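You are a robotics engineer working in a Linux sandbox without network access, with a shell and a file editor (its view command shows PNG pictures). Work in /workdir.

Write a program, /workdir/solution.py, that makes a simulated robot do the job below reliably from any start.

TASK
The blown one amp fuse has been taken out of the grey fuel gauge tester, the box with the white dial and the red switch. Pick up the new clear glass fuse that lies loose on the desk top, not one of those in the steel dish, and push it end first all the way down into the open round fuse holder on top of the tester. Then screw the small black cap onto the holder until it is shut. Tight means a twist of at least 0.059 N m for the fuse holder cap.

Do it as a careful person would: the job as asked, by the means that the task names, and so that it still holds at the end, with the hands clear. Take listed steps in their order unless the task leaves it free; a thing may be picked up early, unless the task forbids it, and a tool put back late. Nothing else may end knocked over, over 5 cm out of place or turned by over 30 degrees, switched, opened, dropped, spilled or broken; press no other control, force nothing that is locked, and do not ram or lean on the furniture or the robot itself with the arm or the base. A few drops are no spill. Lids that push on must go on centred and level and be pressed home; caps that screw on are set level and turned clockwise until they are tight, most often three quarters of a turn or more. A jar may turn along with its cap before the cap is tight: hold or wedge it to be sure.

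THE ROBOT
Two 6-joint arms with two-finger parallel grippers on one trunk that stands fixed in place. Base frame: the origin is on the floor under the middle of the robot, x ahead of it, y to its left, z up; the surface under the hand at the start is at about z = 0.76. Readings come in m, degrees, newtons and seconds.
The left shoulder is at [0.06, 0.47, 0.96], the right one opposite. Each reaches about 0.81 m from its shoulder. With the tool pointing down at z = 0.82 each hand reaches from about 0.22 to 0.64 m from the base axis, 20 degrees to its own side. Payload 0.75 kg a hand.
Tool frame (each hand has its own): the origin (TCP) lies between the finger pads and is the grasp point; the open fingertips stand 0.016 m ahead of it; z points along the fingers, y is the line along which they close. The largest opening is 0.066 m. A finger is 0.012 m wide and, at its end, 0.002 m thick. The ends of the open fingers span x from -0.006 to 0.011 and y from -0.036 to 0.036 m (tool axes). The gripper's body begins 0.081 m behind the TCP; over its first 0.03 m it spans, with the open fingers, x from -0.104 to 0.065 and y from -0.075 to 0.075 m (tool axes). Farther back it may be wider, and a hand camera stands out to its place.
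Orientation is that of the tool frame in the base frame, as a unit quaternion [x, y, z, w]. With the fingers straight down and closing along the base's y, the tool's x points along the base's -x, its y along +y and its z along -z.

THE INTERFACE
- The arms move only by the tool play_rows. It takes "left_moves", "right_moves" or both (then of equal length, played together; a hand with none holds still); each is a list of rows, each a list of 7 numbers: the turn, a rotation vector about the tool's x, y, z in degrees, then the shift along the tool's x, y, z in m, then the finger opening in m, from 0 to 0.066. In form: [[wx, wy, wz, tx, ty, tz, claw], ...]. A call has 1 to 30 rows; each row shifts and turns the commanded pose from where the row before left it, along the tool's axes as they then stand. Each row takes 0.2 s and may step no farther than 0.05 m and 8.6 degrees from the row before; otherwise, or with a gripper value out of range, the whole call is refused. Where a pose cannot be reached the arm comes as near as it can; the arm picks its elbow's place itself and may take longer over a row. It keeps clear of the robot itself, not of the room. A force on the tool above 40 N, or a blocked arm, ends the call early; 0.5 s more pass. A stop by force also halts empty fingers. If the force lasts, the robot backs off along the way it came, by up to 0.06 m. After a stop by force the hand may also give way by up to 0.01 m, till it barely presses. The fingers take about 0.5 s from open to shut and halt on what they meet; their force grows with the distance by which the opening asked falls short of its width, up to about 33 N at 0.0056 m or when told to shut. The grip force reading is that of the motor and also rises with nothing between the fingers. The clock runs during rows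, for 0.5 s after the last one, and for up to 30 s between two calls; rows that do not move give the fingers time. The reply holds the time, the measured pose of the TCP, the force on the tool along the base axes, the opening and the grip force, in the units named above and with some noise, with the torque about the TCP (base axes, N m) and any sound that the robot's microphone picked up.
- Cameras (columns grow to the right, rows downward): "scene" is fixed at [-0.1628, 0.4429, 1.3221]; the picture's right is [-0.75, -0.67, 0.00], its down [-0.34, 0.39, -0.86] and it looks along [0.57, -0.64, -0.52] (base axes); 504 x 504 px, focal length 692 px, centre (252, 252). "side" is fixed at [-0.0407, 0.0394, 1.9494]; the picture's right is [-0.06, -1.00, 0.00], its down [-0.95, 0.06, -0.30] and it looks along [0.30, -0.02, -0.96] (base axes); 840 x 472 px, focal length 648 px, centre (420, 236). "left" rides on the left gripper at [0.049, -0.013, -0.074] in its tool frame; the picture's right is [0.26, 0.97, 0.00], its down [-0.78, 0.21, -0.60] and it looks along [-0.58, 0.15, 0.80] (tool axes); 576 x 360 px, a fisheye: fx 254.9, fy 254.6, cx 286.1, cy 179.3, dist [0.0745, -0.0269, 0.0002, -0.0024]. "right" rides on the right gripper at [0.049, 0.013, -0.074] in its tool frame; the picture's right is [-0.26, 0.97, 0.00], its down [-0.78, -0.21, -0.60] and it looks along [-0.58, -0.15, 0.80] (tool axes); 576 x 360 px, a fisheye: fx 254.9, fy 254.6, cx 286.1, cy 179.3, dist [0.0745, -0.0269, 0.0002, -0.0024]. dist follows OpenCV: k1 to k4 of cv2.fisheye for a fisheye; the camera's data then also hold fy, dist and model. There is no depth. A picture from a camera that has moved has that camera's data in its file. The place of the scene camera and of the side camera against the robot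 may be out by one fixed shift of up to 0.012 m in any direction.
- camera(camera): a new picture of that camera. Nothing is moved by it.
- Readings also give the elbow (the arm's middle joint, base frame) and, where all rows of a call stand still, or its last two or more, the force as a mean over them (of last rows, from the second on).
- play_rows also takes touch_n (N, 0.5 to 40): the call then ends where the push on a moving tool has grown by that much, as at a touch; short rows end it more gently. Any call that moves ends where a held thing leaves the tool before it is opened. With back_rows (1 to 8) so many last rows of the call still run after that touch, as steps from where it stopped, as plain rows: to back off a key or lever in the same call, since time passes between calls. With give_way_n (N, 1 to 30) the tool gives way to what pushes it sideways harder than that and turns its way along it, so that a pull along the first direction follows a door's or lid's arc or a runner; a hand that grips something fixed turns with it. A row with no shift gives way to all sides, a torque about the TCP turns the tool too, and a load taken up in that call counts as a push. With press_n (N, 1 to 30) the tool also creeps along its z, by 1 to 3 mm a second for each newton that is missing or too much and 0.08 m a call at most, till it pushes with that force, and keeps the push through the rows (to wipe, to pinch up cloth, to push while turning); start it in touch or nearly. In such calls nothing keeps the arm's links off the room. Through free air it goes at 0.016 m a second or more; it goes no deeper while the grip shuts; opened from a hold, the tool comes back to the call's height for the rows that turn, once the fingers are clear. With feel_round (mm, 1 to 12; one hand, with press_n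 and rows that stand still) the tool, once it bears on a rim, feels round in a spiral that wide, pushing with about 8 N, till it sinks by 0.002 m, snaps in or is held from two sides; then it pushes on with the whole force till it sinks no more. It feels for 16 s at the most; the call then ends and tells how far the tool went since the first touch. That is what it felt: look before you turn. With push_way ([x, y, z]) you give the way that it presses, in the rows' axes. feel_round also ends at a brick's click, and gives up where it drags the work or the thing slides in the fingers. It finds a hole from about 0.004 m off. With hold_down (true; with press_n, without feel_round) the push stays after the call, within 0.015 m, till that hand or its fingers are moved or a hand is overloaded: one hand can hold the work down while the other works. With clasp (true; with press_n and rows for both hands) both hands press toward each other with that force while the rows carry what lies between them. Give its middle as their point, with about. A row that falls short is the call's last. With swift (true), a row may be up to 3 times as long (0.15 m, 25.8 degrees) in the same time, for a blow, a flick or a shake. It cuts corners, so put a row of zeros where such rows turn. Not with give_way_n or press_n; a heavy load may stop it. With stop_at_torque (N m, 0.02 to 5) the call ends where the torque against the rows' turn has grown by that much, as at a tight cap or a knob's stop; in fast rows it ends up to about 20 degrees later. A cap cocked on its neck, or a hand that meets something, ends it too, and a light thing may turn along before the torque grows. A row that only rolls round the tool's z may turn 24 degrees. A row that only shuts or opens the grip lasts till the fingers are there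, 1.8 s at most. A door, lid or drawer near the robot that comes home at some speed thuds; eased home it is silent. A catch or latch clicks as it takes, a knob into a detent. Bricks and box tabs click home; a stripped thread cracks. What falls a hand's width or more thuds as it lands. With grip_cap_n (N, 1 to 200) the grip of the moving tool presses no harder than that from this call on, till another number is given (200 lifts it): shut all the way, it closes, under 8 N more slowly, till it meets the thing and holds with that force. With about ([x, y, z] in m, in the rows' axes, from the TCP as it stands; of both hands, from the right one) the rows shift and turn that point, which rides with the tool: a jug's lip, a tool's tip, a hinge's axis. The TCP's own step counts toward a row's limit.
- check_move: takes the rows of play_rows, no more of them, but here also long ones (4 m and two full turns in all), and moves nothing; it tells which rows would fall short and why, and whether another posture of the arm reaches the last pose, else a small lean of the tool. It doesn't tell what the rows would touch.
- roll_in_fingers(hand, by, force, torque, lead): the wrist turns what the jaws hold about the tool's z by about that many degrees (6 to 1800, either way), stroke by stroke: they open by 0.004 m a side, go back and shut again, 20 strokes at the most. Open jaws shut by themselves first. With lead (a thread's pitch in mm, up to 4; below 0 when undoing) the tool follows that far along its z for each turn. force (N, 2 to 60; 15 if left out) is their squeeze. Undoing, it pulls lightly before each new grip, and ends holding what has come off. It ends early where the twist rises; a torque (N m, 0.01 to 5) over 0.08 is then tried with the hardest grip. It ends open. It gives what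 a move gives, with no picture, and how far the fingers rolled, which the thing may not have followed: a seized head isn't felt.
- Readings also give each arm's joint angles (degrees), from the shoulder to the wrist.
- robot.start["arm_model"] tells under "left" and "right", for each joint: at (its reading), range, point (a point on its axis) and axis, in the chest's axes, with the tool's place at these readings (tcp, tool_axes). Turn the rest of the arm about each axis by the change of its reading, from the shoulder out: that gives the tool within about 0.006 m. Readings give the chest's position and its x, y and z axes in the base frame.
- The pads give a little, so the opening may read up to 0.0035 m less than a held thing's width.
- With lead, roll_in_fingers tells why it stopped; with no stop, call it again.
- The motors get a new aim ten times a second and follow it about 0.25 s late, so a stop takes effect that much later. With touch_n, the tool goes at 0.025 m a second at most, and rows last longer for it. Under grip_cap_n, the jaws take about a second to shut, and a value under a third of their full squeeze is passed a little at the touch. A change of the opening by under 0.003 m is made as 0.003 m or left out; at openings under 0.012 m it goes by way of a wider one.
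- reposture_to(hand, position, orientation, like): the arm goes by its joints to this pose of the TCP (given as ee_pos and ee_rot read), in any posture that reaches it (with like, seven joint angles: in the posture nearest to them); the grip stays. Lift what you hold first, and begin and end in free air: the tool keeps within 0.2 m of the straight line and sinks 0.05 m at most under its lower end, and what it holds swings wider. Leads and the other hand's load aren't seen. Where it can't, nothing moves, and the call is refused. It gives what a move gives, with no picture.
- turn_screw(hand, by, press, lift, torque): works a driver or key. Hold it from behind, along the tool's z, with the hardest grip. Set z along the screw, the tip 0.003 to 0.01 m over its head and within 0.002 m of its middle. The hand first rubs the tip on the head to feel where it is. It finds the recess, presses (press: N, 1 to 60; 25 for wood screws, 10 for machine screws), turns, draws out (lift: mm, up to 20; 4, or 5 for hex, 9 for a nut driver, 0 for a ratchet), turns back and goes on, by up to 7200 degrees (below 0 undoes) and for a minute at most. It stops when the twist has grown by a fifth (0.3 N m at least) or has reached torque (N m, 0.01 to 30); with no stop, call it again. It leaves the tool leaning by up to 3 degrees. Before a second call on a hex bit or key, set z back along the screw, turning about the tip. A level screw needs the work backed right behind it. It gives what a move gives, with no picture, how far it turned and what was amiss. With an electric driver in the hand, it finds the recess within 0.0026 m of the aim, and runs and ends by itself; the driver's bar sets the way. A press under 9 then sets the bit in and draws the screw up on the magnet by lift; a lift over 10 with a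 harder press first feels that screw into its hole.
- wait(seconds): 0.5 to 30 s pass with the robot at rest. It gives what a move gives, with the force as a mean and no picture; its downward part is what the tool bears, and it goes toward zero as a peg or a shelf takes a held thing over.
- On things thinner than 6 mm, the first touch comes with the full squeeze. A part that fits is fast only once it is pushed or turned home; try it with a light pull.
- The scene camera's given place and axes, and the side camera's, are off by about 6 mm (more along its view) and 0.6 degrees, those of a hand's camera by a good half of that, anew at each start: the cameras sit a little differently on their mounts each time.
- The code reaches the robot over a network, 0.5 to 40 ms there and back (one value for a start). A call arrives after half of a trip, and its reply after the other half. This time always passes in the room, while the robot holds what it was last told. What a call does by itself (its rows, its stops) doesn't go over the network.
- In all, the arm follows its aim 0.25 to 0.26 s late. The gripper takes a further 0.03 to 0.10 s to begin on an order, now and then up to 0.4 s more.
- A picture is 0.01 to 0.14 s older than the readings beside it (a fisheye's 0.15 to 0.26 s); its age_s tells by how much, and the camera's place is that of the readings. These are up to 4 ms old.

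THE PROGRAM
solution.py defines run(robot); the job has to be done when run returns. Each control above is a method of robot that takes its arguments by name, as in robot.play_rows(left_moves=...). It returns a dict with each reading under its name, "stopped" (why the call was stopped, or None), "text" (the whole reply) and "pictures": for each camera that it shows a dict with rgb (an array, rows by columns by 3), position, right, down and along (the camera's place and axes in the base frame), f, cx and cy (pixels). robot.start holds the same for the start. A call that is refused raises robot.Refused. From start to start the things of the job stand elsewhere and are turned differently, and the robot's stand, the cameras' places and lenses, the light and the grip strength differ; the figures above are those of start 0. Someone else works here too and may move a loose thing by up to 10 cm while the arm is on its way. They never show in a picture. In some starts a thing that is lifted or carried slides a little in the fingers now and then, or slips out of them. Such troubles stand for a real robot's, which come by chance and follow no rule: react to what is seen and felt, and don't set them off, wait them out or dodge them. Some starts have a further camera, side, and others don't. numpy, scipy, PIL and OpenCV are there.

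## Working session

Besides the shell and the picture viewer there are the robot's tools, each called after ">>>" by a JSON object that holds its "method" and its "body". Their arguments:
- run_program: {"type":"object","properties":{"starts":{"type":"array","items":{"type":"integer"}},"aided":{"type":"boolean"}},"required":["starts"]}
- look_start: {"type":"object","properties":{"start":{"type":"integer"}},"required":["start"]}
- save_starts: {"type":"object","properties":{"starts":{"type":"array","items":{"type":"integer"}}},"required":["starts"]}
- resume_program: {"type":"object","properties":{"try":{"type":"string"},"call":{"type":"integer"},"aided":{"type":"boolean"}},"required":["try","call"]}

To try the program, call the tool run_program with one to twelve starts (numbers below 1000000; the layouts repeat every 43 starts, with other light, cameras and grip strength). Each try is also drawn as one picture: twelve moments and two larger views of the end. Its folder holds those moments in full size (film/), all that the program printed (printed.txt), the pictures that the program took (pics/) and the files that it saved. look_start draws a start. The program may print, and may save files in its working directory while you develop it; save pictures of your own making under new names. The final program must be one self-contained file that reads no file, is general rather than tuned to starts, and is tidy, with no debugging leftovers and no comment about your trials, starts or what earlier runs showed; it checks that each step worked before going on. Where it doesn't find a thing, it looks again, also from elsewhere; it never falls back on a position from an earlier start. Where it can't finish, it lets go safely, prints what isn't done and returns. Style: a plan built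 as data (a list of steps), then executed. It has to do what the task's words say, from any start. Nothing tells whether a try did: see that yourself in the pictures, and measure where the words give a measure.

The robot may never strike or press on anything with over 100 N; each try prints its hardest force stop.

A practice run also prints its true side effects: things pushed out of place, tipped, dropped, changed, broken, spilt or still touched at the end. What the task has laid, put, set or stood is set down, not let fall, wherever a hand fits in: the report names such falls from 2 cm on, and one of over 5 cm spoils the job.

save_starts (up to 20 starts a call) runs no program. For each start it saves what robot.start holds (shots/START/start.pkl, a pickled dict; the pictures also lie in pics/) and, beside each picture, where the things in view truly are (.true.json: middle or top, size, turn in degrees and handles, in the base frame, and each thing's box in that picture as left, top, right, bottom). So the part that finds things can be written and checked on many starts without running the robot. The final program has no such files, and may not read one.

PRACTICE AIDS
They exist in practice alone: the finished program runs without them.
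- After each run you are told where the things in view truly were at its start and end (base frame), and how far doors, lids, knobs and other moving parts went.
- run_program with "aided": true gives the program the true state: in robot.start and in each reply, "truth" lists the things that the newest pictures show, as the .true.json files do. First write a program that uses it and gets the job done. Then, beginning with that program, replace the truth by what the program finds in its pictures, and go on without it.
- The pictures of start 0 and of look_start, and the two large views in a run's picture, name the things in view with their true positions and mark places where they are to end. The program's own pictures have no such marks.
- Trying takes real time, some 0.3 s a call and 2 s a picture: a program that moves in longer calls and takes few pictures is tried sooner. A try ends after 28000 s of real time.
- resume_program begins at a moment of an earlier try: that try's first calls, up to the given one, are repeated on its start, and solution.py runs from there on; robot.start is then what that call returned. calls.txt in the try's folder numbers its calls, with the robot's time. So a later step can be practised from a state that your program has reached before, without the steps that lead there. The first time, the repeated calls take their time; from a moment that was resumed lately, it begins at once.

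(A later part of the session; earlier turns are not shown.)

View /workdir/view/a.png

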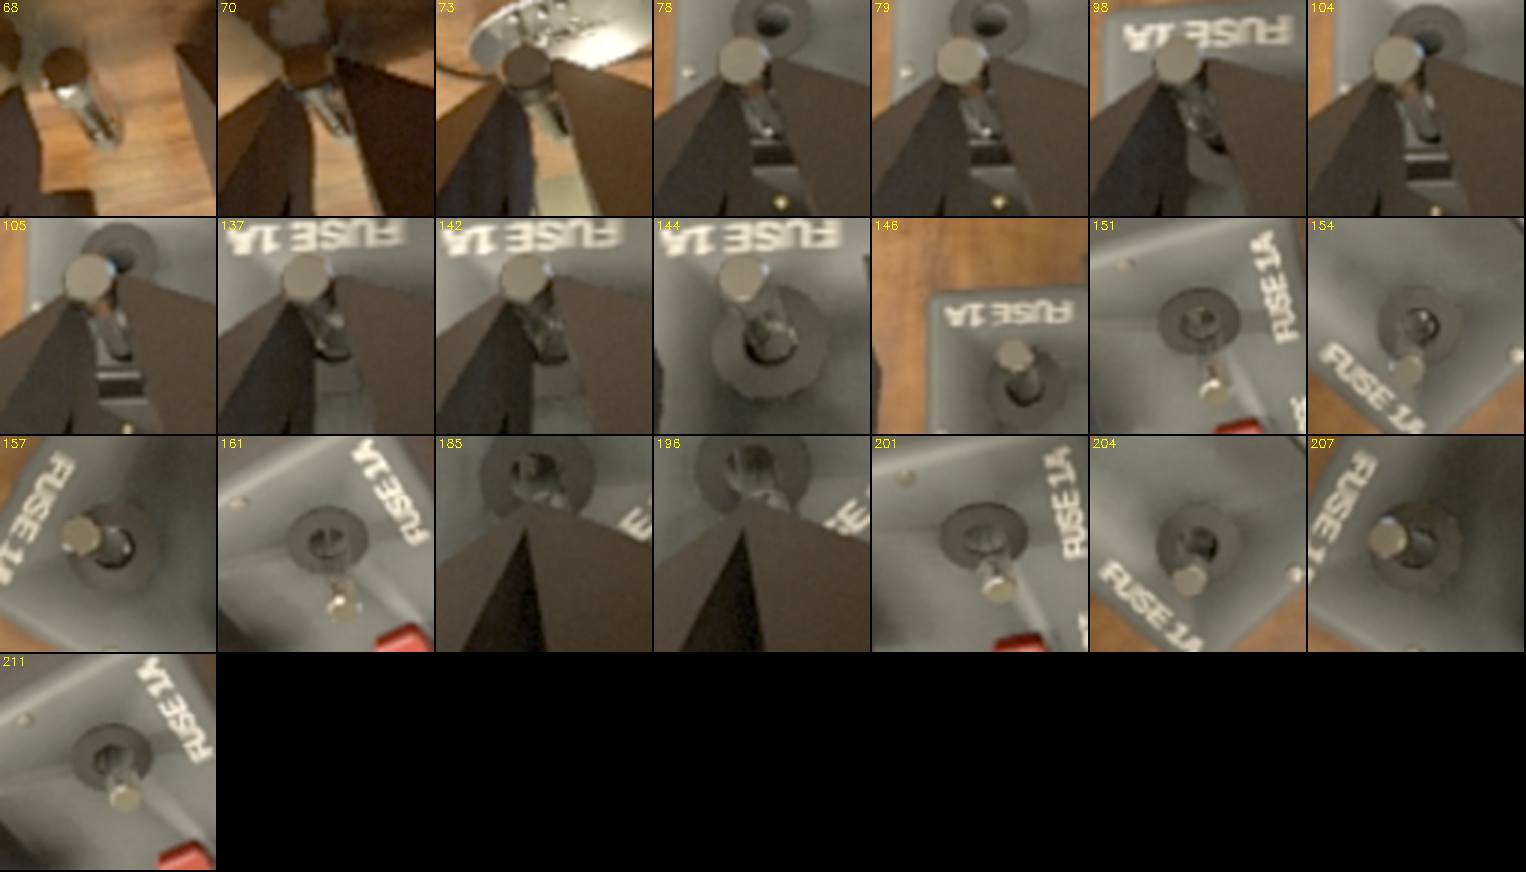

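```bash
cd /workdir; ls; ls runs dev parts; wc -l parts/*; cat parts/10_geometry.py parts/20_views.py
```

```text
__pycache__
dev
parts
pics
runs
shots
solution.py
start0
tools_truth.py
view
dev:
CAL.pkl
E.pkl
E2.pkl
E3.pkl
ba.py
ba2.py
base0.py
base1.py
build.sh
e1.py
e2.py
geo.py
kin.py
lib.py
logger.py
mean.pkl
sheet.py
t1.py
t2.py
t3.py
t4.py
t5.py
t6.py
t7.py
t8.py
u1.py
u2.py
u3.py
u4.py
u5.py
u6.py
u7.py
u8.py
u9.py
v1.py
v2.py
v3.py
w1.py
w2.py
w3.py
w4.py
w5.py
w6.py
w7.py
x1.py
x2.py
x3.py
x4.py
x5.py
x6.py
x7.py
x8.py
x9.py
xc.py

parts:
10_geometry.py
20_views.py
30_panel.py
40_finders.py
50_arm.py
60_bench.py

runs:
003_start26
004_start0
005_start0
006_start11
006_start2
006_start7
007_start2
008_start2
009_start2
010_start2
011_start2
012_start2
013_start2
014_start0
015_start2
  166 parts/10_geometry.py
   85 parts/20_views.py
  117 parts/30_panel.py
   71 parts/40_finders.py
  193 parts/50_arm.py
  123 parts/60_bench.py
  755 total
"""Puts the new fuse into the fuel gauge tester and screws the holder's cap on.

Each arm first calibrates itself on the tester's printed panel, because the motor readings are degrees off.
Fuse and cap are then measured with the hand cameras, and are passed from arm to arm by way of the desk
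where one arm cannot reach both them and the holder. Lengths are in metres, angles in radians.
"""
from itertools import product

import cv2
import numpy as np
from scipy.optimize import minimize
from scipy.spatial.transform import Rotation

MM = 0.001
DEG = np.pi / 180
UP = np.array([0.0, 0.0, 1.0])
HANDS = ("left", "right")

DESK_Z = 0.76
PANEL_Z = DESK_Z + 0.05
FUSE_LENGTH, FUSE_RADIUS, FUSE_END = 32 * MM, 3.2 * MM, 6 * MM
CAP_HEIGHT, CAP_RADIUS = 20 * MM, 8.5 * MM
SAFE_Z = DESK_Z + 0.11
WIDE_OPEN = 0.066


class Setback(Exception):
    """A step did not work out, but may be tried again."""


class Failure(Exception):
    """The job cannot be finished."""


# ---------------------------------------------------------------- geometry

def turn(vector):
    return cv2.Rodrigues(np.asarray(vector, float))[0]


def turn_between(start, end):
    """Rotation vector, in base axes, that takes one orientation to another."""
    return Rotation.from_matrix(end @ start.T).as_rotvec()


def about_y(angle):
    c, s = np.cos(angle), np.sin(angle)
    return np.array([[c, 0, s], [0, 1, 0], [-s, 0, c]])


def about_z(angle):
    c, s = np.cos(angle), np.sin(angle)
    return np.array([[c, -s, 0], [s, c, 0], [0, 0, 1]])


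def heading(yaw):
    return np.array([np.cos(yaw), np.sin(yaw), 0.0])


def bearing(vector):
    return np.arctan2(vector[1], vector[0])


def wrapped(angle):
    return (angle + np.pi) % (2 * np.pi) - np.pi


def flat(vector):
    return np.hypot(vector[..., 0], vector[..., 1])


def at_height(point, z):
    return np.array([point[0], point[1], z])


def tool_axes(yaw, lean=0.0):
    """Fingers down, the camera looking toward yaw; a positive lean points the fingers that way too."""
    return about_z(yaw) @ about_y(np.pi - lean)


def level_grid(centre, half_x, half_y, step):
    """Points of a level rectangle, as rows (along y) by columns (along x)."""
    nx, ny = round(half_x / step), round(half_y / step)
    x, y = np.meshgrid(np.arange(-nx, nx + 1) * step, np.arange(-ny, ny + 1) * step)
    return np.stack([x, y, np.zeros_like(x)], -1) + centre


def fit(errors, spread, start=None, rounds=8):
    """Robust least squares. Errors come as rows in units of their noise; spread is the parameters' own doubt."""
    x = np.zeros(len(spread)) if start is None else np.array(start, float)
    for _ in range(rounds):
        e = errors(x)
        size = np.linalg.norm(e, axis=-1, keepdims=True)
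        weight = (1 + (size / max(2, 2 * np.median(size) if size.size else 0)) ** 2) ** -0.5
        slopes = np.array([((errors(x + 1e-6 * unit) - e) * weight).ravel() * 1e6 for unit in np.eye(len(x))])
        change = np.linalg.solve(slopes @ slopes.T + np.diag(spread ** -2.0), slopes @ (e * weight).ravel() + x / spread ** 2)
        x -= change
        if np.abs(change).max() < 2e-5:
            break
    return x


# ---------------------------------------------------------------- the arms' kinematics

class Kinematics:
    """Waist, shoulder, elbow and a three-joint wrist, with the angles of the left arm mirrored."""

    UPPER_ARM = np.array([0.05955, 0.0, 0.3])
    FOREARM, HAND = 0.3, 0.1997
    USED = [0, 1, 3, 4, 5, 6]

    def __init__(self, hand, start):
        model = start["arm_model"][hand]
        self.sense = np.array([1, 1, 1, 1, 1, 1] if hand == "right" else [-1, 1, 1, -1, 1, -1])
        self.shoulder = np.array(start["chest position"]).round(3) + model["point"][1]
        self.limits = np.sort(np.array(model["range"])[self.USED] * self.sense[:, None]) * DEG

    def from_reading(self, angles):
        return np.array(angles)[self.USED] * self.sense * DEG

    def to_reading(self, joints):
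        return np.insert(joints * self.sense / DEG, 2, 0.0).tolist()

    def links(self, q):
        """Elbow, wrist, and the axes of the forearm and of the tool."""
        upper = about_z(q[0]) @ about_y(q[1])
        fore = upper @ about_y(q[2])
        elbow = self.shoulder + upper @ self.UPPER_ARM
        return elbow, elbow + fore[:, 2] * self.FOREARM, fore, fore @ about_z(q[3]) @ about_y(q[4]) @ about_z(q[5])

    def pose(self, q):
        _, wrist, _, axes = self.links(q)
        return wrist + axes[:, 2] * self.HAND, axes

    def slopes(self, q):
        """For each joint, how the tool shifts and turns with it."""
        elbow, wrist, fore, axes = self.links(q)
        spindles = np.array([UP, fore[:, 1], fore[:, 1], fore[:, 2], fore @ heading(q[3] + np.pi / 2), axes[:, 2]])
        pivots = np.array([self.shoulder, self.shoulder, elbow, wrist, wrist, wrist])
        return np.c_[np.cross(spindles, wrist + axes[:, 2] * self.HAND - pivots), spindles]

    def levers(self, q):
        """Lever arms of the hand's weight about elbow, forearm and wrist, which the links sag with."""
        elbow, wrist, fore, axes = self.links(q)
        weight = wrist + 0.08 * axes[:, 2] - 0.015 * axes[:, 0]
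        pitch = fore @ heading(q[3] + np.pi / 2)
        return np.array([(weight - point) @ [axis[1], -axis[0], 0]
                         for point, axis in ((elbow, fore[:, 1]), (wrist, fore[:, 2]), (wrist, pitch))])

    def joints(self, position, axes, near=None, stretch=False):
        """The posture with the elbow up for a pose of the tool. Beyond reach: None, or the arm stretched toward it."""
        wrist = position - axes[:, 2] * self.HAND - self.shoulder
        upper, crank = np.linalg.norm(self.UPPER_ARM), np.arctan2(self.UPPER_ARM[0], self.UPPER_ARM[2])
        cosine = (wrist @ wrist - upper ** 2 - self.FOREARM ** 2) / (2 * upper * self.FOREARM)
        if abs(cosine) > 1 and not stretch:
            return None
        cosine = np.clip(cosine, -1, 1)
        bend, waist = np.arccos(cosine), bearing(wrist)
        lift = np.arctan2(flat(wrist), wrist[2]) - np.arctan2(self.FOREARM * np.sin(bend), upper + self.FOREARM * cosine)
        m = (about_z(waist) @ about_y(lift + bend)).T @ axes
        postures = [np.array([waist, lift - crank, bend + crank, np.arctan2(s * m[1, 2], s * m[0, 2]),
                              s * np.arccos(np.clip(m[2, 2], -1, 1)), np.arctan2(s * m[2, 1], -s * m[2, 0])])
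                    for s in (1, -1)]
        return postures[0] if near is None else min(postures, key=lambda q: np.abs(q - near).sum())


# ---------------------------------------------------------------- pictures

class View:
    """A picture and where it was taken from."""

    def __init__(self, picture):
        self.rgb = np.asarray(picture["rgb"], np.float32)
        self.focal = np.array([picture["f"], picture.get("fy", picture["f"])])
        self.centre = np.array([picture["cx"], picture["cy"]])
        self.fisheye = np.array(picture["dist"]) if picture.get("model") == "fisheye" else None
        self.position = np.array(picture["position"], float)
        self.axes = Rotation.from_matrix(np.array([picture[k] for k in ("right", "down", "along")]).T).as_matrix()
        self.clear = np.ones(self.rgb.shape[:2], np.uint8)
        if self.fisheye is not None:
            rows, columns = np.indices(self.clear.shape)
            self.clear[np.hypot(columns - self.centre[0], rows - self.centre[1]) > 1.08 * self.focal[0]] = 0

    def project(self, local):
        """Pixels of points that are given in the camera's own axes."""
        if self.fisheye is None:
            return self.centre + self.focal * local[..., :2] / np.maximum(local[..., 2:], 1e-6)
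        radius = flat(local)[..., None] + 1e-12
        angle = np.minimum(np.arctan2(radius, local[..., 2:]), 1.5)
        bent = angle * np.polyval(np.r_[self.fisheye[::-1], 1], angle ** 2)
        return self.centre + self.focal * local[..., :2] * bent / radius

    def pixels(self, points):
        return self.project((points - self.position) @ self.axes)

    def sample(self, points, image=None):
        """Colours at a grid of points in the room, and which of them the picture shows."""
        where = np.clip(self.pixels(points), -9, 9999).astype(np.float32)
        colours = cv2.remap(self.rgb if image is None else image, where, None, cv2.INTER_LINEAR,
                            borderMode=cv2.BORDER_REPLICATE)
        return colours, cv2.remap(self.clear, where, None, cv2.INTER_NEAREST) > 0

    def outline(self, points):
        """The convex outline of a body in the picture."""
        return cv2.convexHull(np.clip(self.pixels(points), -3000, 3000).astype(np.float32))[:, 0]

    def hide(self, points, margin=4):
        """Marks the part of the picture that a convex body covers."""
        outline = self.outline(points).round().astype(np.int32)
        cv2.fillConvexPoly(self.clear, outline, 0)
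        cv2.polylines(self.clear, [outline], True, 0, 2 * margin)

    def contrast(self, points):
        """How strong an edge runs along the visible outline of a convex body."""
        ring = self.outline(points)
        ring = np.r_[ring, ring[:1]]
        run = np.r_[0, np.cumsum(flat(np.diff(ring, axis=0)))]
        ring = np.stack([np.interp(np.linspace(0, run[-1], 120, endpoint=False), run, c) for c in ring.T], -1)
        along = np.roll(ring, 1, 0) - np.roll(ring, -1, 0)
        across = along[:, ::-1] * [1, -1] / flat(along)[:, None]
        where = np.array([ring + across, ring - across], np.float32)
        sides = np.log(cv2.remap(self.rgb, where, None, cv2.INTER_LINEAR) + 12)
        shown = cv2.remap(self.clear, where, None, cv2.INTER_NEAREST).all(0)
        return np.tanh(np.linalg.norm(sides[0] - sides[1], axis=-1)[shown] / 0.6).sum() / max(shown.sum(), 20)

    def settle(self, body, reach, step):
        """Slides a body, a function of two offsets, to where its outline fits best: contrast and offsets."""
        offsets = np.zeros(2)
        for half, stride in ((reach, step), (step, step / 4)):
            grid = level_grid(0, half, half, stride)[..., :2] + offsets
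            scores = np.array([[self.contrast(body(cell)) for cell in row] for row in grid])
            offsets = grid[np.unravel_index(np.argmax(scores), scores.shape)]
        return scores.max(), offsets


def blurred(image, sigma):
    return cv2.GaussianBlur(image, (0, 0), sigma)


def summit(scores):
    """Height of a score map's peak and its offset (x, y) from the middle, between the cells."""
    y, x = np.unravel_index(np.argmax(scores), scores.shape)
    if not (0 < y < scores.shape[0] - 1 and 0 < x < scores.shape[1] - 1):
        return -1.0, np.zeros(2)
    m = scores[y - 1:y + 2, x - 1:x + 2].astype(float)
    mixed = (m[2, 2] + m[0, 0] - m[2, 0] - m[0, 2]) / 4
    bend = -np.array([[m[1, 2] + m[1, 0] - 2 * m[1, 1], mixed], [mixed, m[2, 1] + m[0, 1] - 2 * m[1, 1]]])
    shift = np.linalg.lstsq(bend, [(m[1, 2] - m[1, 0]) / 2, (m[2, 1] - m[0, 1]) / 2], rcond=None)[0]
    return m[1, 1], np.array([x, y]) - (np.array(scores.shape[::-1]) - 1) / 2 + np.clip(shift, -1, 1)
```

```bash
cd /workdir; cat parts/30_panel.py parts/40_finders.py
```

```text
# ---------------------------------------------------------------- the tester

class Panel:
    """A drawing of the tester's top. Its table is in mm from the fuse holder, with x away from the dial."""

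    STEP = 0.25 * MM
    MIDDLE = np.array([-51.0, 18.0, 0.0]) * MM
    GLYPHS = {"F": "00 06 46,03 33", "E": "40 00 06 46,03 43", "L": "06 00 40", "U": "06 01 10 30 41 46",
              "S": "01 10 30 41 42 04 05 16 36 45", "N": "00 06 40 46", "O": "01 05 16 36 45 41 30 10 01",
              "D": "00 06 26 44 42 20 00", "R": "00 06 36 45 44 33 03,23 40", "A": "00 26 40,12 32",
              "1": "05 26 20,00 40", "2": "05 16 36 45 44 00 40", "/": "00 46"}
    # text, grey, bottom and top, left and right of each letter
    LABELS = [("FUSE1A", 215, (-18.8, -15.0), (-9.7, -7.0, -5.8, -2.7, -1.4, 2.0, 3.4, 6.3, 9.4, 12.1, 13.0, 16.6)),
              ("ONOFF", 215, (-18.5, -14.8), (-54.8, -51.1, -49.7, -46.5, -41.1, -37.5, -36.1, -32.6, -32.0, -29.0)),
              ("SENDER", 215, (46.3, 49.8),
               (-49.7, -46.8, -45.5, -42.7, -41.4, -38.7, -37.2, -34.0, -32.7, -29.9, -28.6, -25.7)),
              ("FUEL", 70, (-1.4, 1.8), (-96.5, -94.3, -93.1, -90.4, -89.0, -86.7, -85.0, -83.1)),
              ("1/2", 70, (26.5, 29.5), (-92.6, -90.8, -89.8, -89.3, -88.3, -86.5)),
              ("F", 50, (19.0, 23.6), (-76.9, -73.7)),
              ("E", 50, (19.2, 23.6), (-105.4, -102.1))]
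    DISCS = [((-89.6, 18.8), 31, 60), ((-89.6, 18.8), 28, 210), ((-90, 9.3), 2.9, 50), ((-40.8, 24.2), 3, 35),
             ((0, 0), 9, 50), ((0, 0), 4.2, 20)]
    TICKS = [(-89.5, 34.2, -89.4, 38.1), (-78.8, 32.0, -77.3, 35.4), (-70.4, 25.1, -67.4, 27.6),
             (-100.0, 32.0, -101.5, 35.5), (-90.0, 9.3, -111.5, 28.0)]
    # x, y, z, half width and half height of the marks that are tracked
    MARKS = np.array([(-6.5, -17, 0, 5.5, 4.5), (2.5, -17, 0, 5, 4.5), (13, -17, 0, 5.5, 4.5), (-50.5, -16.5, 0, 6.5, 4.5),
                      (-35, -16.5, 0, 8, 4.5), (-45.5, 48, 0, 7, 4.5), (-32, 48, 0, 7, 4.5), (-90, 0, 0.2, 9, 4),
                      (-89.5, 28, 0.2, 5.5, 4), (-75.5, 21.5, 0.2, 4, 4.5), (-89.5, 36, 0.2, 3, 4),
                      (-78, 33.5, 0.2, 3.5, 4), (-100.75, 33.5, 0.2, 3.5, 4), (-90, 9.25, 2, 4.5, 4.5)]) * MM

    def __init__(self):
        self.corner = level_grid(self.MIDDLE, 0.095, 0.095, self.STEP)[0, 0, :2]
        self.image = np.full((761, 761, 3), (135, 80, 40), np.uint8)
        cv2.rectangle(self.image, *self.cells((-124.5, -23), (22.5, 59.5)), (85, 85, 80), -1, cv2.LINE_AA, 4)
        cv2.rectangle(self.image, *self.cells((-21.5, 29.5), (7.5, 50)), (25, 25, 25), -1, cv2.LINE_AA, 4)
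        cv2.rectangle(self.image, *self.cells((-50.7, -6.4), (-30.5, 6.2)), (170, 40, 30), -1, cv2.LINE_AA, 4)
        for middle, radius, grey in self.DISCS:
            cv2.circle(self.image, *self.cells(middle), round(16 * radius * MM / self.STEP), (grey,) * 3, -1, cv2.LINE_AA, 4)
        for tick in self.TICKS:
            self.stroke([tick[:2], tick[2:]], 50)
        for text, grey, (bottom, top), edges in self.LABELS:
            for letter, left, right in zip(text, edges[::2], edges[1::2]):
                for line in self.GLYPHS[letter].split(","):
                    self.stroke([(left + (right - left) * int(x) / 4, bottom + (top - bottom) * int(y) / 6)
                                 for x, y in line.split()], grey)
        self.image = self.image.astype(np.float32)
        soft = blurred(self.image[..., 1], 2.0)
        self.patches = [self.sample(level_grid(m[:3], m[3], m[4], self.STEP), soft) for m in self.MARKS]

    def cells(self, *points):
        return [tuple(int(v) for v in np.round(16 * (np.array(p) * MM - self.corner) / self.STEP)) for p in points]

    def stroke(self, points, grey):
        cv2.polylines(self.image, [np.array(self.cells(*points), np.int32)], False, (grey,) * 3, 2, cv2.LINE_AA, 4)

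    def sample(self, points, image):
        return cv2.remap(image, ((points[..., :2] - self.corner) / self.STEP).astype(np.float32), None,
                         cv2.INTER_LINEAR, borderMode=cv2.BORDER_REPLICATE)

    @staticmethod
    def pattern(colours, shown, step):
        """Local contrast of brightness and of redness, which hardly depends on the light."""
        logs = np.log(colours + 15)
        both = np.dstack([logs[..., 1], 1.5 * (logs[..., 0] - logs[..., 1])])
        weight = shown[..., None].astype(np.float32)
        around = blurred(both * weight, 0.008 / step) / (blurred(weight, 0.008 / step)[..., None] + 1e-3)
        return np.clip(both - around, -0.5, 0.5) * weight

    def search(self, view, middle, reach, yaws, step):
        """The best match of the whole panel with its middle near a point: score, holder's place and yaw."""
        colours, shown = view.sample(level_grid(at_height(middle, PANEL_Z), reach + 0.086, reach + 0.086, step / 2))
        colours, shown = blurred(colours, 0.8)[::2, ::2], shown[::2, ::2]
        seen, drawing = self.pattern(colours, shown, step), blurred(self.image, 0.5 * step / self.STEP)
        energy, offsets, best = (seen ** 2).sum(-1), level_grid(0, 0.086, 0.086, step), (0.0, None, None)
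        for yaw in yaws:
            local = offsets @ about_z(yaw)
            inside = ((np.abs(local[..., 0]) < 0.075) & (np.abs(local[..., 1]) < 0.042)).astype(np.float32)
            wanted = self.pattern(self.sample(local + self.MIDDLE, drawing), inside > 0, step)
            power = (wanted ** 2).sum()
            score, offset = summit(cv2.matchTemplate(seen, wanted, cv2.TM_CCORR)
                                   / np.sqrt(power * (cv2.matchTemplate(energy, inside, cv2.TM_CCORR) + 0.1 * power)))
            if score > best[0]:
                best = score, at_height(middle, PANEL_Z) + np.r_[offset * step, 0] - about_z(yaw) @ self.MIDDLE, yaw
        return best

    def match(self, view, holder, axes, slack):
        """The marks that are found within slack of where they should be: their panel points and pixels."""
        green, points, pixels = np.ascontiguousarray(view.rgb[..., 1]), [], []
        for mark, patch in zip(self.MARKS, self.patches):
            window, shown = view.sample(level_grid(mark[:3], mark[3] + slack, mark[4] + slack, self.STEP) @ axes.T + holder, green)
            score, offset = summit(cv2.matchTemplate(window, patch, cv2.TM_CCOEFF_NORMED))
            x, y = np.round(offset + slack / self.STEP).astype(int)
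            if score > 0.68 and shown[y:y + patch.shape[0], x:x + patch.shape[1]].all():
                points.append(mark[:3])
                pixels.append(view.pixels(axes @ (mark[:3] + np.r_[offset * self.STEP, 0]) + holder))
        return np.reshape(points, (-1, 3)), np.reshape(pixels, (-1, 2))

    def follow(self, view, holder, yaw, doubt):
        """Locks onto the marks from a rough guess. Returns the holder's place, the panel's axes, points and pixels."""
        spread = np.r_[[doubt] * 3, [4 * doubt] * 3]

        def placed(x):
            axes = turn(x[3:]) @ about_z(yaw)
            return holder + x[:3] + (about_z(yaw) - axes) @ self.MIDDLE, axes

        def errors(x):
            place, axes = placed(x)
            return view.pixels(points @ axes.T + place) - pixels

        x = np.zeros(6)
        for slack, noise in ((4 * MM, 1.0), (2 * MM, 0.4), (1 * MM, 0.2)):
            points, pixels = self.match(view, *placed(x), slack)
            x = fit(lambda x: errors(x) / noise, spread, x)
        good = flat(errors(x)) < 0.7
        return *placed(x), points[good], pixels[good]


# ---------------------------------------------------------------- fuse and cap

def cylinder(middle, axis, radius, length):
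    """Points on the two rims of a cylinder."""
    across = np.cross(axis, np.eye(3)[np.argmin(np.abs(axis))])
    across /= np.linalg.norm(across)
    angles = np.arange(32)[:, None] * np.pi / 16
    rim = radius * (np.cos(angles) * across + np.sin(angles) * np.cross(axis, across))
    return middle + np.r_[rim - axis * length / 2, rim + axis * length / 2]


def unlike_wood(view, points, step, span):
    """How grey (0 to 1) and how dark each point of a level grid is against the wood within a span round it."""
    colours, shown = view.sample(points)
    logs = np.log(colours + 6)
    maps = np.dstack([logs[..., 0] - logs[..., 2] + 0.5, logs[..., 0] - 2, logs[..., 0]])
    usual = cv2.medianBlur(np.clip(maps * 70, 0, 255).astype(np.uint8), round(span / step) // 2 * 2 + 1) / 70
    warmth = usual[..., 0] - 0.5
    grey = (usual[..., 0] - maps[..., 0]) / np.maximum(warmth, 0.45)
    return grey.astype(np.float32), (usual[..., 1] - maps[..., 1]).astype(np.float32), warmth, shown


def peaks(scores, least, apart, most=4):
    """Row and column of the highest cells of a map that lie some cells apart."""
    scores, found = scores.copy(), []
    while len(found) < most and scores.max() > least:
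        y, x = np.unravel_index(np.argmax(scores), scores.shape)
        found.append((y, x))
        cv2.circle(scores, (int(x), int(y)), round(apart), 0, -1)
    return found


def spot_fuses(view, middle, reach, step):
    """Pairs of metal ends with bare wood all round, best first: score, middle and direction."""
    points = level_grid(at_height(middle, DESK_Z + FUSE_RADIUS), reach + 0.03, reach + 0.03, step)
    grey, dark, warmth, shown = unlike_wood(view, points, step, 0.021)
    metal = blurred(grey * (shown & (warmth > 0.2)), 1.6 * MM / step)
    clutter = np.where(shown, np.abs(blurred(grey, MM / step)) + 0.2 * np.abs(dark) + (warmth < 0.2), 0.15).astype(np.float32)
    offsets, half = level_grid(0, 0.028, 0.028, step), (FUSE_LENGTH - FUSE_END) / 2
    yaws, scores = np.arange(0, 180, 7.5) * DEG, []
    for yaw in yaws:
        along = heading(yaw)
        ends = [cv2.warpAffine(metal, np.c_[np.eye(2), side * half / step * along[:2]], metal.shape[::-1]) for side in (1, -1)]
        gap = flat(offsets - np.clip(offsets @ along, -half, half)[..., None] * along)
        ring = ((gap > 8 * MM) & (gap < 14 * MM)).astype(np.float32)
        scores.append(np.minimum(*ends) - 2 * np.sqrt(np.abs(cv2.filter2D(clutter ** 2, -1, ring / ring.sum()))))
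    best, which = np.max(scores, 0), np.argmax(scores, 0)
    return [(best[cell], points[cell], heading(yaws[which[cell]])) for cell in peaks(best, 0.02, 0.02 / step)]


def spot_caps(view, middle, reach, step):
    """Dark or grey patches of the cap's size with bare wood all round, best first: score and middle."""
    points = level_grid(at_height(middle, DESK_Z + CAP_HEIGHT / 2), reach + 0.04, reach + 0.04, step)
    grey, dark, warmth, shown = unlike_wood(view, points, step, 0.055)
    black = np.clip(np.maximum(grey, dark), 0, 1) * shown
    clutter = np.where(shown, np.maximum(black, (warmth < 0.1) & (view.sample(points)[0][..., 0] < 200)), 0.3).astype(np.float32)
    body = np.zeros((2 * round(0.06 / step) + 1,) * 2, np.float32)
    found = []
    for cell in peaks(blurred(black, 4 * MM / step) - 1.5 * blurred(clutter, 20 * MM / step), 0.2, 0.02 / step, 8):
        rims = cylinder(points[cell], UP, CAP_RADIUS, CAP_HEIGHT) - view.position
        shade = rims * (points[cell] - view.position)[2] / rims[:, 2:] + view.position - points[cell]
        corners = cv2.convexHull((shade[:, :2] / step + len(body) // 2).round().astype(np.int32))
        inside = cv2.fillConvexPoly(0 * body, corners, 1)
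        gap = cv2.distanceTransform((inside == 0).astype(np.uint8), cv2.DIST_L2, 3) * step
        ring = ((gap > 2 * MM) & (gap < 10 * MM)).astype(np.float32)
        scores = cv2.filter2D(black, -1, inside / inside.sum()) - 2 * cv2.filter2D(clutter, -1, ring / ring.sum())
        scores[flat(points - points[cell]) > 0.01] = 0
        found += [(scores[best], points[best]) for best in peaks(scores, 0.15, 1, 1)]
    return sorted(found, key=lambda item: -item[0])
```

```bash
cd /workdir; cat parts/50_arm.py
```

```text
# ---------------------------------------------------------------- an arm

def edges(corners):
    """The corners of a convex body and points on the lines between them."""
    return np.unique([a + share * (b - a) for a, b in product(corners, corners) for share in (0, 0.25, 0.5)], axis=0)


FINGER = np.array([[8.6, 0, 16], [-1.8, 0, 16], [8.6, 2, 16], [-1.8, 2, 16], [19, 33, -40], [-15, 33, -40],
                   [20, 0, -66], [-16, 0, -66], [20, 36, -66], [-16, 36, -66]]) * MM
FINGER_SKIN = edges(FINGER)[edges(FINGER)[:, 2] > -0.045]
# the faces of the fingers' rail, the camera and the bracket opposite it
HAND_SKIN = np.concatenate([level_grid(np.array([x, 0, z]), half_x, half_y, 15).reshape(-1, 3) * MM
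                            for x, z, half_x, half_y in ((0, -81, 30, 75), (50, -68, 15, 30), (-74, -81, 30, 30), (-130, -120, 0, 30))])


def fingers(points, opening):
    return [(points + [0, opening / 2, 0]) * [1, side, 1] for side in (1, -1)]


def hand_skin(position, axes, opening):
    return np.concatenate([HAND_SKIN, *fingers(FINGER_SKIN, opening)]) @ axes.T + position


class Arm:
    """Moves one arm. Poses are true ones: the readings corrected by what the calibration has found."""

    # doubt about the joints' zeros, the links' sag, and the camera's turn and shift on its mount
    SPREAD = np.r_[np.array([1.5, 0.8, 1, 2.5, 2, 2.5]) * DEG, 0.03, 0.06, 0.06, [0.3 * DEG] * 3, [3 * MM] * 3]
    READING_NOISE = np.r_[[0.1 * MM] * 3, [0.06 * DEG] * 3]

    def __init__(self, robot, hand):
        self.robot, self.hand = robot, hand
        self.model = Kinematics(hand, robot.start)
        self.faults = np.zeros(len(self.SPREAD))
        self.note(robot.start)
        self.aim, self.claw = self.joints, min(self.opening, WIDE_OPEN)
        view, (position, axes) = View(robot.start["pictures"][hand]), self.model.pose(self.joints)
        self.mount = (view.position - position) @ axes, axes.T @ view.axes

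    def note(self, reply):
        self.reply = reply
        self.opening = reply[self.hand + "_opening"]
        coarse = self.model.from_reading(reply[self.hand + "_joint angles"])
        (position, axes), slopes = self.model.pose(coarse), self.model.slopes(coarse) / self.READING_NOISE
        turned = Rotation.from_quat(reply[self.hand + "_ee_rot"]).as_matrix()
        errors = np.r_[reply[self.hand + "_ee_pos"] - position, turn_between(axes, turned)] / self.READING_NOISE
        self.joints = coarse + np.linalg.solve(slopes @ slopes.T + np.eye(6) / (0.04 * DEG) ** 2, slopes @ errors)

    def bend(self, joints, faults):
        return faults[:6] + np.r_[0, 0, faults[6:9] * self.model.levers(joints), 0]

    def pose(self, joints=None):
        joints = self.joints if joints is None else joints
        return self.model.pose(joints + self.bend(joints, self.faults))

    def posture(self, position, axes, near=None, stretch=False):
        """Readings at which the tool truly has a pose."""
        joints = self.model.joints(position, axes, near, stretch)
        return None if joints is None else joints - self.bend(joints, self.faults)

    def ease(self, joints):
        """How far a posture stays from the joints' stops, a stretched elbow and a straight wrist."""
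        if joints is None:
            return -1.0
        stops = np.minimum(joints - self.model.limits[:, 0], self.model.limits[:, 1] - joints)
        return min(stops.min(), joints[2] - 18 * DEG, abs(joints[4]) - 8 * DEG)

    def camera(self, joints, faults):
        position, axes = self.model.pose(joints + self.bend(joints, faults))
        return position + axes @ (self.mount[0] + faults[12:]), axes @ turn(faults[9:12]) @ self.mount[1]

    def look(self, masked=True):
        view = View(self.robot.camera(camera=self.hand)["pictures"][self.hand])
        view.position, view.axes = self.camera(self.joints, self.faults)
        position, axes = self.pose()
        for finger in fingers(FINGER, self.opening) * masked:
            view.hide(finger @ axes.T + position, 2)
        return view

    def play(self, rows, **options):
        rows = [[*map(float, row), float(self.claw)] for row in rows]
        for first in range(0, len(rows), 30):
            self.note(self.robot.play_rows(**{self.hand + "_moves": rows[first:first + 30]}, **options))
            if self.reply["stopped"]:
                self.aim = self.joints
                return False
        return True

    def follow(self, postures, **options):
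        """Plays a row for each posture; tells whether all of them ran."""
        poses = [self.model.pose(joints) for joints in [self.aim, *postures]]
        self.aim = postures[-1]
        return self.play([np.r_[turn_between(a, b) @ a / DEG, (q - p) @ a] for (p, a), (q, b) in zip(poses, poses[1:])], **options)

    def sweep(self, route, stride=0.025, **options):
        """Follows a route of postures, a function of 0 to 1, in rows of about equal length."""
        shares = np.linspace(0, 1, 61)
        postures = np.array([route(share) for share in shares])
        poses = [self.model.pose(joints) for joints in postures]
        cost = np.cumsum([0] + [max(np.linalg.norm(q - p) / stride, np.linalg.norm(turn_between(a, b)) / (7 * DEG),
                                    np.abs(change).max() / (9 * DEG), 1e-6)
                                for (p, a), (q, b), change in zip(poses, poses[1:], np.diff(postures, axis=0))])
        steps = np.interp(np.linspace(0, cost[-1], int(cost[-1]) + 2)[1:], cost, shares)
        return self.follow([route(share) for share in steps], **options)

    def headroom(self, joints):
        return hand_skin(*self.pose(joints), self.claw)[:, 2].min()

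    def travel(self, goal, load=0.0):
        """Goes to a posture by the joints, in an arc that keeps the hand and what hangs from it over the tester."""
        start = self.aim
        least = min(self.headroom(start), self.headroom(goal), SAFE_Z + load) - 2 * MM
        for arc in np.arange(0, 40, 2) * DEG:
            def route(share):
                return start + (goal - start) * share - [0, arc * 4 * share * (1 - share), 0, 0, 0, 0]
            if all(self.headroom(route(share)) > least for share in np.linspace(0.05, 0.95, 19)):
                break
        if not self.sweep(route):
            raise Setback(f"the {self.hand} arm was stopped on its way: {self.reply['stopped']}")
        self.rest()

    def glide(self, position, axes, stride=0.006, unwind=False):
        """Moves the aim straight on by as much as the hand is short of a pose.

        With unwind the shoulder, which friction holds far longer than the other joints, first gets its lead.
        """
        start, (now, turned), base = self.joints, self.pose(), self.aim.copy()
        twist = turn_between(turned, axes)
        rows = int(max(np.linalg.norm(position - now) / stride, np.linalg.norm(twist) / (5 * DEG))) + 1
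        changes = [self.posture(now + share * (position - now), turn(share * twist) @ turned, start, True) - start
                   for share in np.arange(1, rows + 1) / rows]
        if unwind and changes[-1][1] > 0:
            base[1] = max(base[1], start[1] + 0.2 * DEG)
        elif unwind:
            base[1] = min(base[1], start[1] - 3.4 * DEG * flat(self.model.links(start)[1] - self.model.shoulder))
        if not self.follow([base] * unwind + [base + change for change in changes]):
            raise Setback(f"the {self.hand} hand was stopped: {self.reply['stopped']}")

    def lift(self, height):
        position, axes = self.pose()
        self.glide(position + height * UP, axes, 0.008, unwind=True)

    def lead(self):
        """How far the aim lies under the hand, which tells how hard the hand presses."""
        return self.pose()[0][2] - self.pose(self.aim)[0][2]

    def shift(self, step):
        """Moves the aim without turning it, which shakes the hand least."""
        position, axes = self.model.pose(self.aim)
        if not self.follow([self.model.joints(position + step, axes, self.aim, True)]):
            raise Setback(f"the {self.hand} hand was stopped: {self.reply['stopped']}")

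    def where(self, point):
        position, axes = self.pose()
        return position + axes @ point

    def lower(self, point, goal, axes, gate, within=0.8 * MM, patience=3 * MM):
        """Lets a point of the tool down a plumb line to a goal, and past the height gate only well on the line.

        Returns False if the hand comes to bear on something before.
        """
        self.glide(at_height(goal, max(gate + 0.018, 0.4 * gate + 0.6 * self.where(point)[2])) - axes @ point, axes, unwind=True)
        leads, waited, last = [], 0, np.inf
        for _ in range(90):
            now = self.where(point)
            above, off = now[2] - gate, goal - now
            if off[2] > -0.5 * MM:
                return True
            if above > 2 * MM or not leads:
                leads.append(self.lead())
            elif self.lead() > np.median(leads[-4:]) + patience:
                return False
            drop, share = np.clip(0.15 * above, 1.4 * MM, 5 * MM), 0.4
            if above < 2 * MM:
                share = 0.3 * (now[2] < last - 0.5 * MM)
            elif flat(off) > within + 0.2 * (above - 2 * MM) and waited < 8:
                drop, waited = 0.0, waited + 1
            last = now[2]
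            self.shift(at_height(share * off, -drop))
        raise Setback(f"the {self.hand} hand does not come down")

    def rest(self):
        self.note(self.robot.wait(seconds=0.5))

    def grip(self, opening, **options):
        self.claw = opening
        self.play(np.zeros((2, 6)), **options)

    def park(self):
        waist = self.aim[0] / 2
        self.travel(self.model.joints(self.model.shoulder + 0.22 * heading(waist) + 0.12 * UP, tool_axes(waist)))
```

```bash
cd /workdir; cat parts/60_bench.py
```

```text
# ---------------------------------------------------------------- what is where

class Bench:
    """Finds and measures the tester, the fuse and the cap."""

    # the tester's body, dial, switch, socket and battery: x and y from the holder and height over the panel, in mm
    BLOCKS = np.array([((-125, -24, -99), (23, 60, 0)), ((-121, -12, -99), (-58, 50, 5)), ((-52, -7, -99), (-30, 7, 9)),
                       ((-22, 29, -99), (8, 51, 20)), ((-111, 59, -99), (-83, 83, 10))]) * MM
    # front and top of the platform that carries the arms, with the margin that the robot itself keeps
    PLATFORM = np.array([0.2, 0.85])

    def __init__(self, robot):
        self.robot, self.panel = robot, Panel()
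        self.arms = [Arm(robot, hand) for hand in HANDS]
        self.views = [View(picture) for picture in robot.start["pictures"].values()]
        self.middle = np.mean([arm.model.shoulder for arm in self.arms], 0) + [0.33, 0, 0]
        self.holder = self.yaw = self.working = None
        self.calibrated = []

    def panel_middle(self):
        return self.holder + about_z(self.yaw) @ Panel.MIDDLE

    def distance(self, points):
        """From the tester and the robot's own platform to the nearest of some points."""
        local = ((points - self.holder) @ about_z(self.yaw))[:, None]
        gaps = np.maximum(np.maximum(self.BLOCKS[:, 0] - local, local - self.BLOCKS[:, 1]), 0)
        return min(np.linalg.norm(gaps, axis=-1).min(), flat(np.maximum(points[:, ::2] - self.PLATFORM, 0)).min())

    def find_tester(self):
        score, self.holder, self.yaw = max((self.panel.search(view, self.middle, 0.45, np.arange(0, 360, 8) * DEG, 3 * MM)
                                            for view in self.views if view.fisheye is None), key=lambda found: found[0])

    def vantage_points(self, arm, target):
        """Postures at a safe height from which a hand's camera sees a point over the fingertips."""
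        eye, postures = arm.mount[0], []
        sight = np.array([22, 0, 16]) * MM - eye
        for yaw, lean in product(np.arange(0, 360, 15) * DEG, np.array([0, 22, -22, 45, -45]) * DEG):
            axes = tool_axes(yaw, lean)
            ray = axes @ sight / -(axes @ sight)[2]
            height = max(SAFE_Z - hand_skin(-axes @ eye, axes, WIDE_OPEN)[:, 2].min() - target[2], 0.15 / np.linalg.norm(ray))
            joints = arm.posture(target - height * ray - axes @ eye, axes)
            if arm.ease(joints) > 5 * DEG and abs(joints[3]) < 70 * DEG and flat(ray) < 1.3:
                postures.append(joints)
        return postures

    def see_panel(self, view, least=5, reach=0.04, swing=12):
        """The tester as one picture shows it: the holder's place, the panel's axes, the marks and their pixels."""
        yaws = self.yaw + np.arange(-swing, swing + 1, 3) * DEG
        score, holder, yaw = self.panel.search(view, self.panel_middle(), reach, yaws, 1.5 * MM)
        if score > 0.17:
            found = self.panel.follow(view, holder, yaw, 0.01)
            if len(found[2]) >= least:
                return found
        return None

    def track(self, view):
        """Corrects the tester's place by a picture of a calibrated hand; returns by how much, or None."""
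        found = self.see_panel(view, 3)
        if not found:
            return None
        _, _, points, pixels = found
        x = fit(lambda x: (view.pixels(points @ about_z(self.yaw + x[3]).T + self.holder + x[:3]) - pixels) / 0.3,
                np.array([0.03, 0.03, 0.5 * MM, 0.2]))
        self.holder, self.yaw = self.holder + x[:3], self.yaw + x[3]
        return x[:3]

    def calibrate(self, arm):
        """Fits the arm's faults and the tester's place to pictures of the panel from many postures."""
        options, route = self.vantage_points(arm, self.panel_middle()), [arm.aim]
        weights = np.array([3, 3, 3, 1.5, 1.5, 1])
        for _ in range(12):
            route.append(max(options, key=lambda q: min(np.linalg.norm(weights * (q - other)) for other in route)))
        route, shots = route[1:], []
        while route:
            arm.travel(route.pop(int(np.argmin([np.abs(q - arm.aim).max() for q in route]))))
            view = arm.look()
            found = self.see_panel(view)
            if found:
                shots.append((view, arm.joints, found[2], found[3]))
                misfit = self.adjust(arm, shots)
        self.calibrated.append(arm)

    def adjust(self, arm, shots):
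        def errors(x):
            found = []
            for view, joints, points, pixels in shots:
                view.position, view.axes = arm.camera(joints, x[4:])
                found.append(view.pixels(points @ about_z(self.yaw + x[3]).T + holder + x[:3]) - pixels)
            return np.concatenate(found) / 0.5

        holder = at_height(self.holder, PANEL_Z)
        x = fit(errors, np.r_[0.02, 0.02, MM, 0.1, arm.SPREAD], np.r_[np.zeros(4), arm.faults])
        misfit = 0.5 * np.sqrt((errors(x) ** 2).mean())
        self.holder, self.yaw, arm.faults = holder + x[:3], self.yaw + x[3], x[4:]
        return misfit


def measure_fuse(view, middle, reach):
    """Middle and direction of a fuse that lies near a point, or None."""
    found = spot_fuses(view, middle, reach, 0.8 * MM)
    if not found or found[0][0] < 0.12:
        return None
    _, middle, along = found[0]
    ends = []
    for side in (1, -1):
        guess = middle + side * along * (FUSE_LENGTH - FUSE_END) / 2
        points = level_grid(guess, 0.018, 0.018, 0.4 * MM)
        grey = unlike_wood(view, points, 0.4 * MM, 0.021)[0]
        weight = np.clip(grey - 0.25, 0, 0.3) * (flat(points - guess) < 6 * MM) + 1e-6
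        ends.append((points * weight[..., None]).sum((0, 1)) / weight.sum())
    return np.mean(ends, 0), heading(bearing(ends[0] - ends[1]))


def measure_cap(view, middle, reach):
    """Middle of a cap that stands near a point, or None."""
    found = spot_caps(view, middle, reach, 1.2 * MM)
    if not found or found[0][0] < 0.3:
        return None
    middle = found[0][1]
    contrast, offset = view.settle(lambda xy: cylinder(middle + np.r_[xy, 0], UP, CAP_RADIUS, CAP_HEIGHT), 4 * MM, 0.6 * MM)
    return (middle + np.r_[offset, 0], UP) if contrast > 0.4 else None
```

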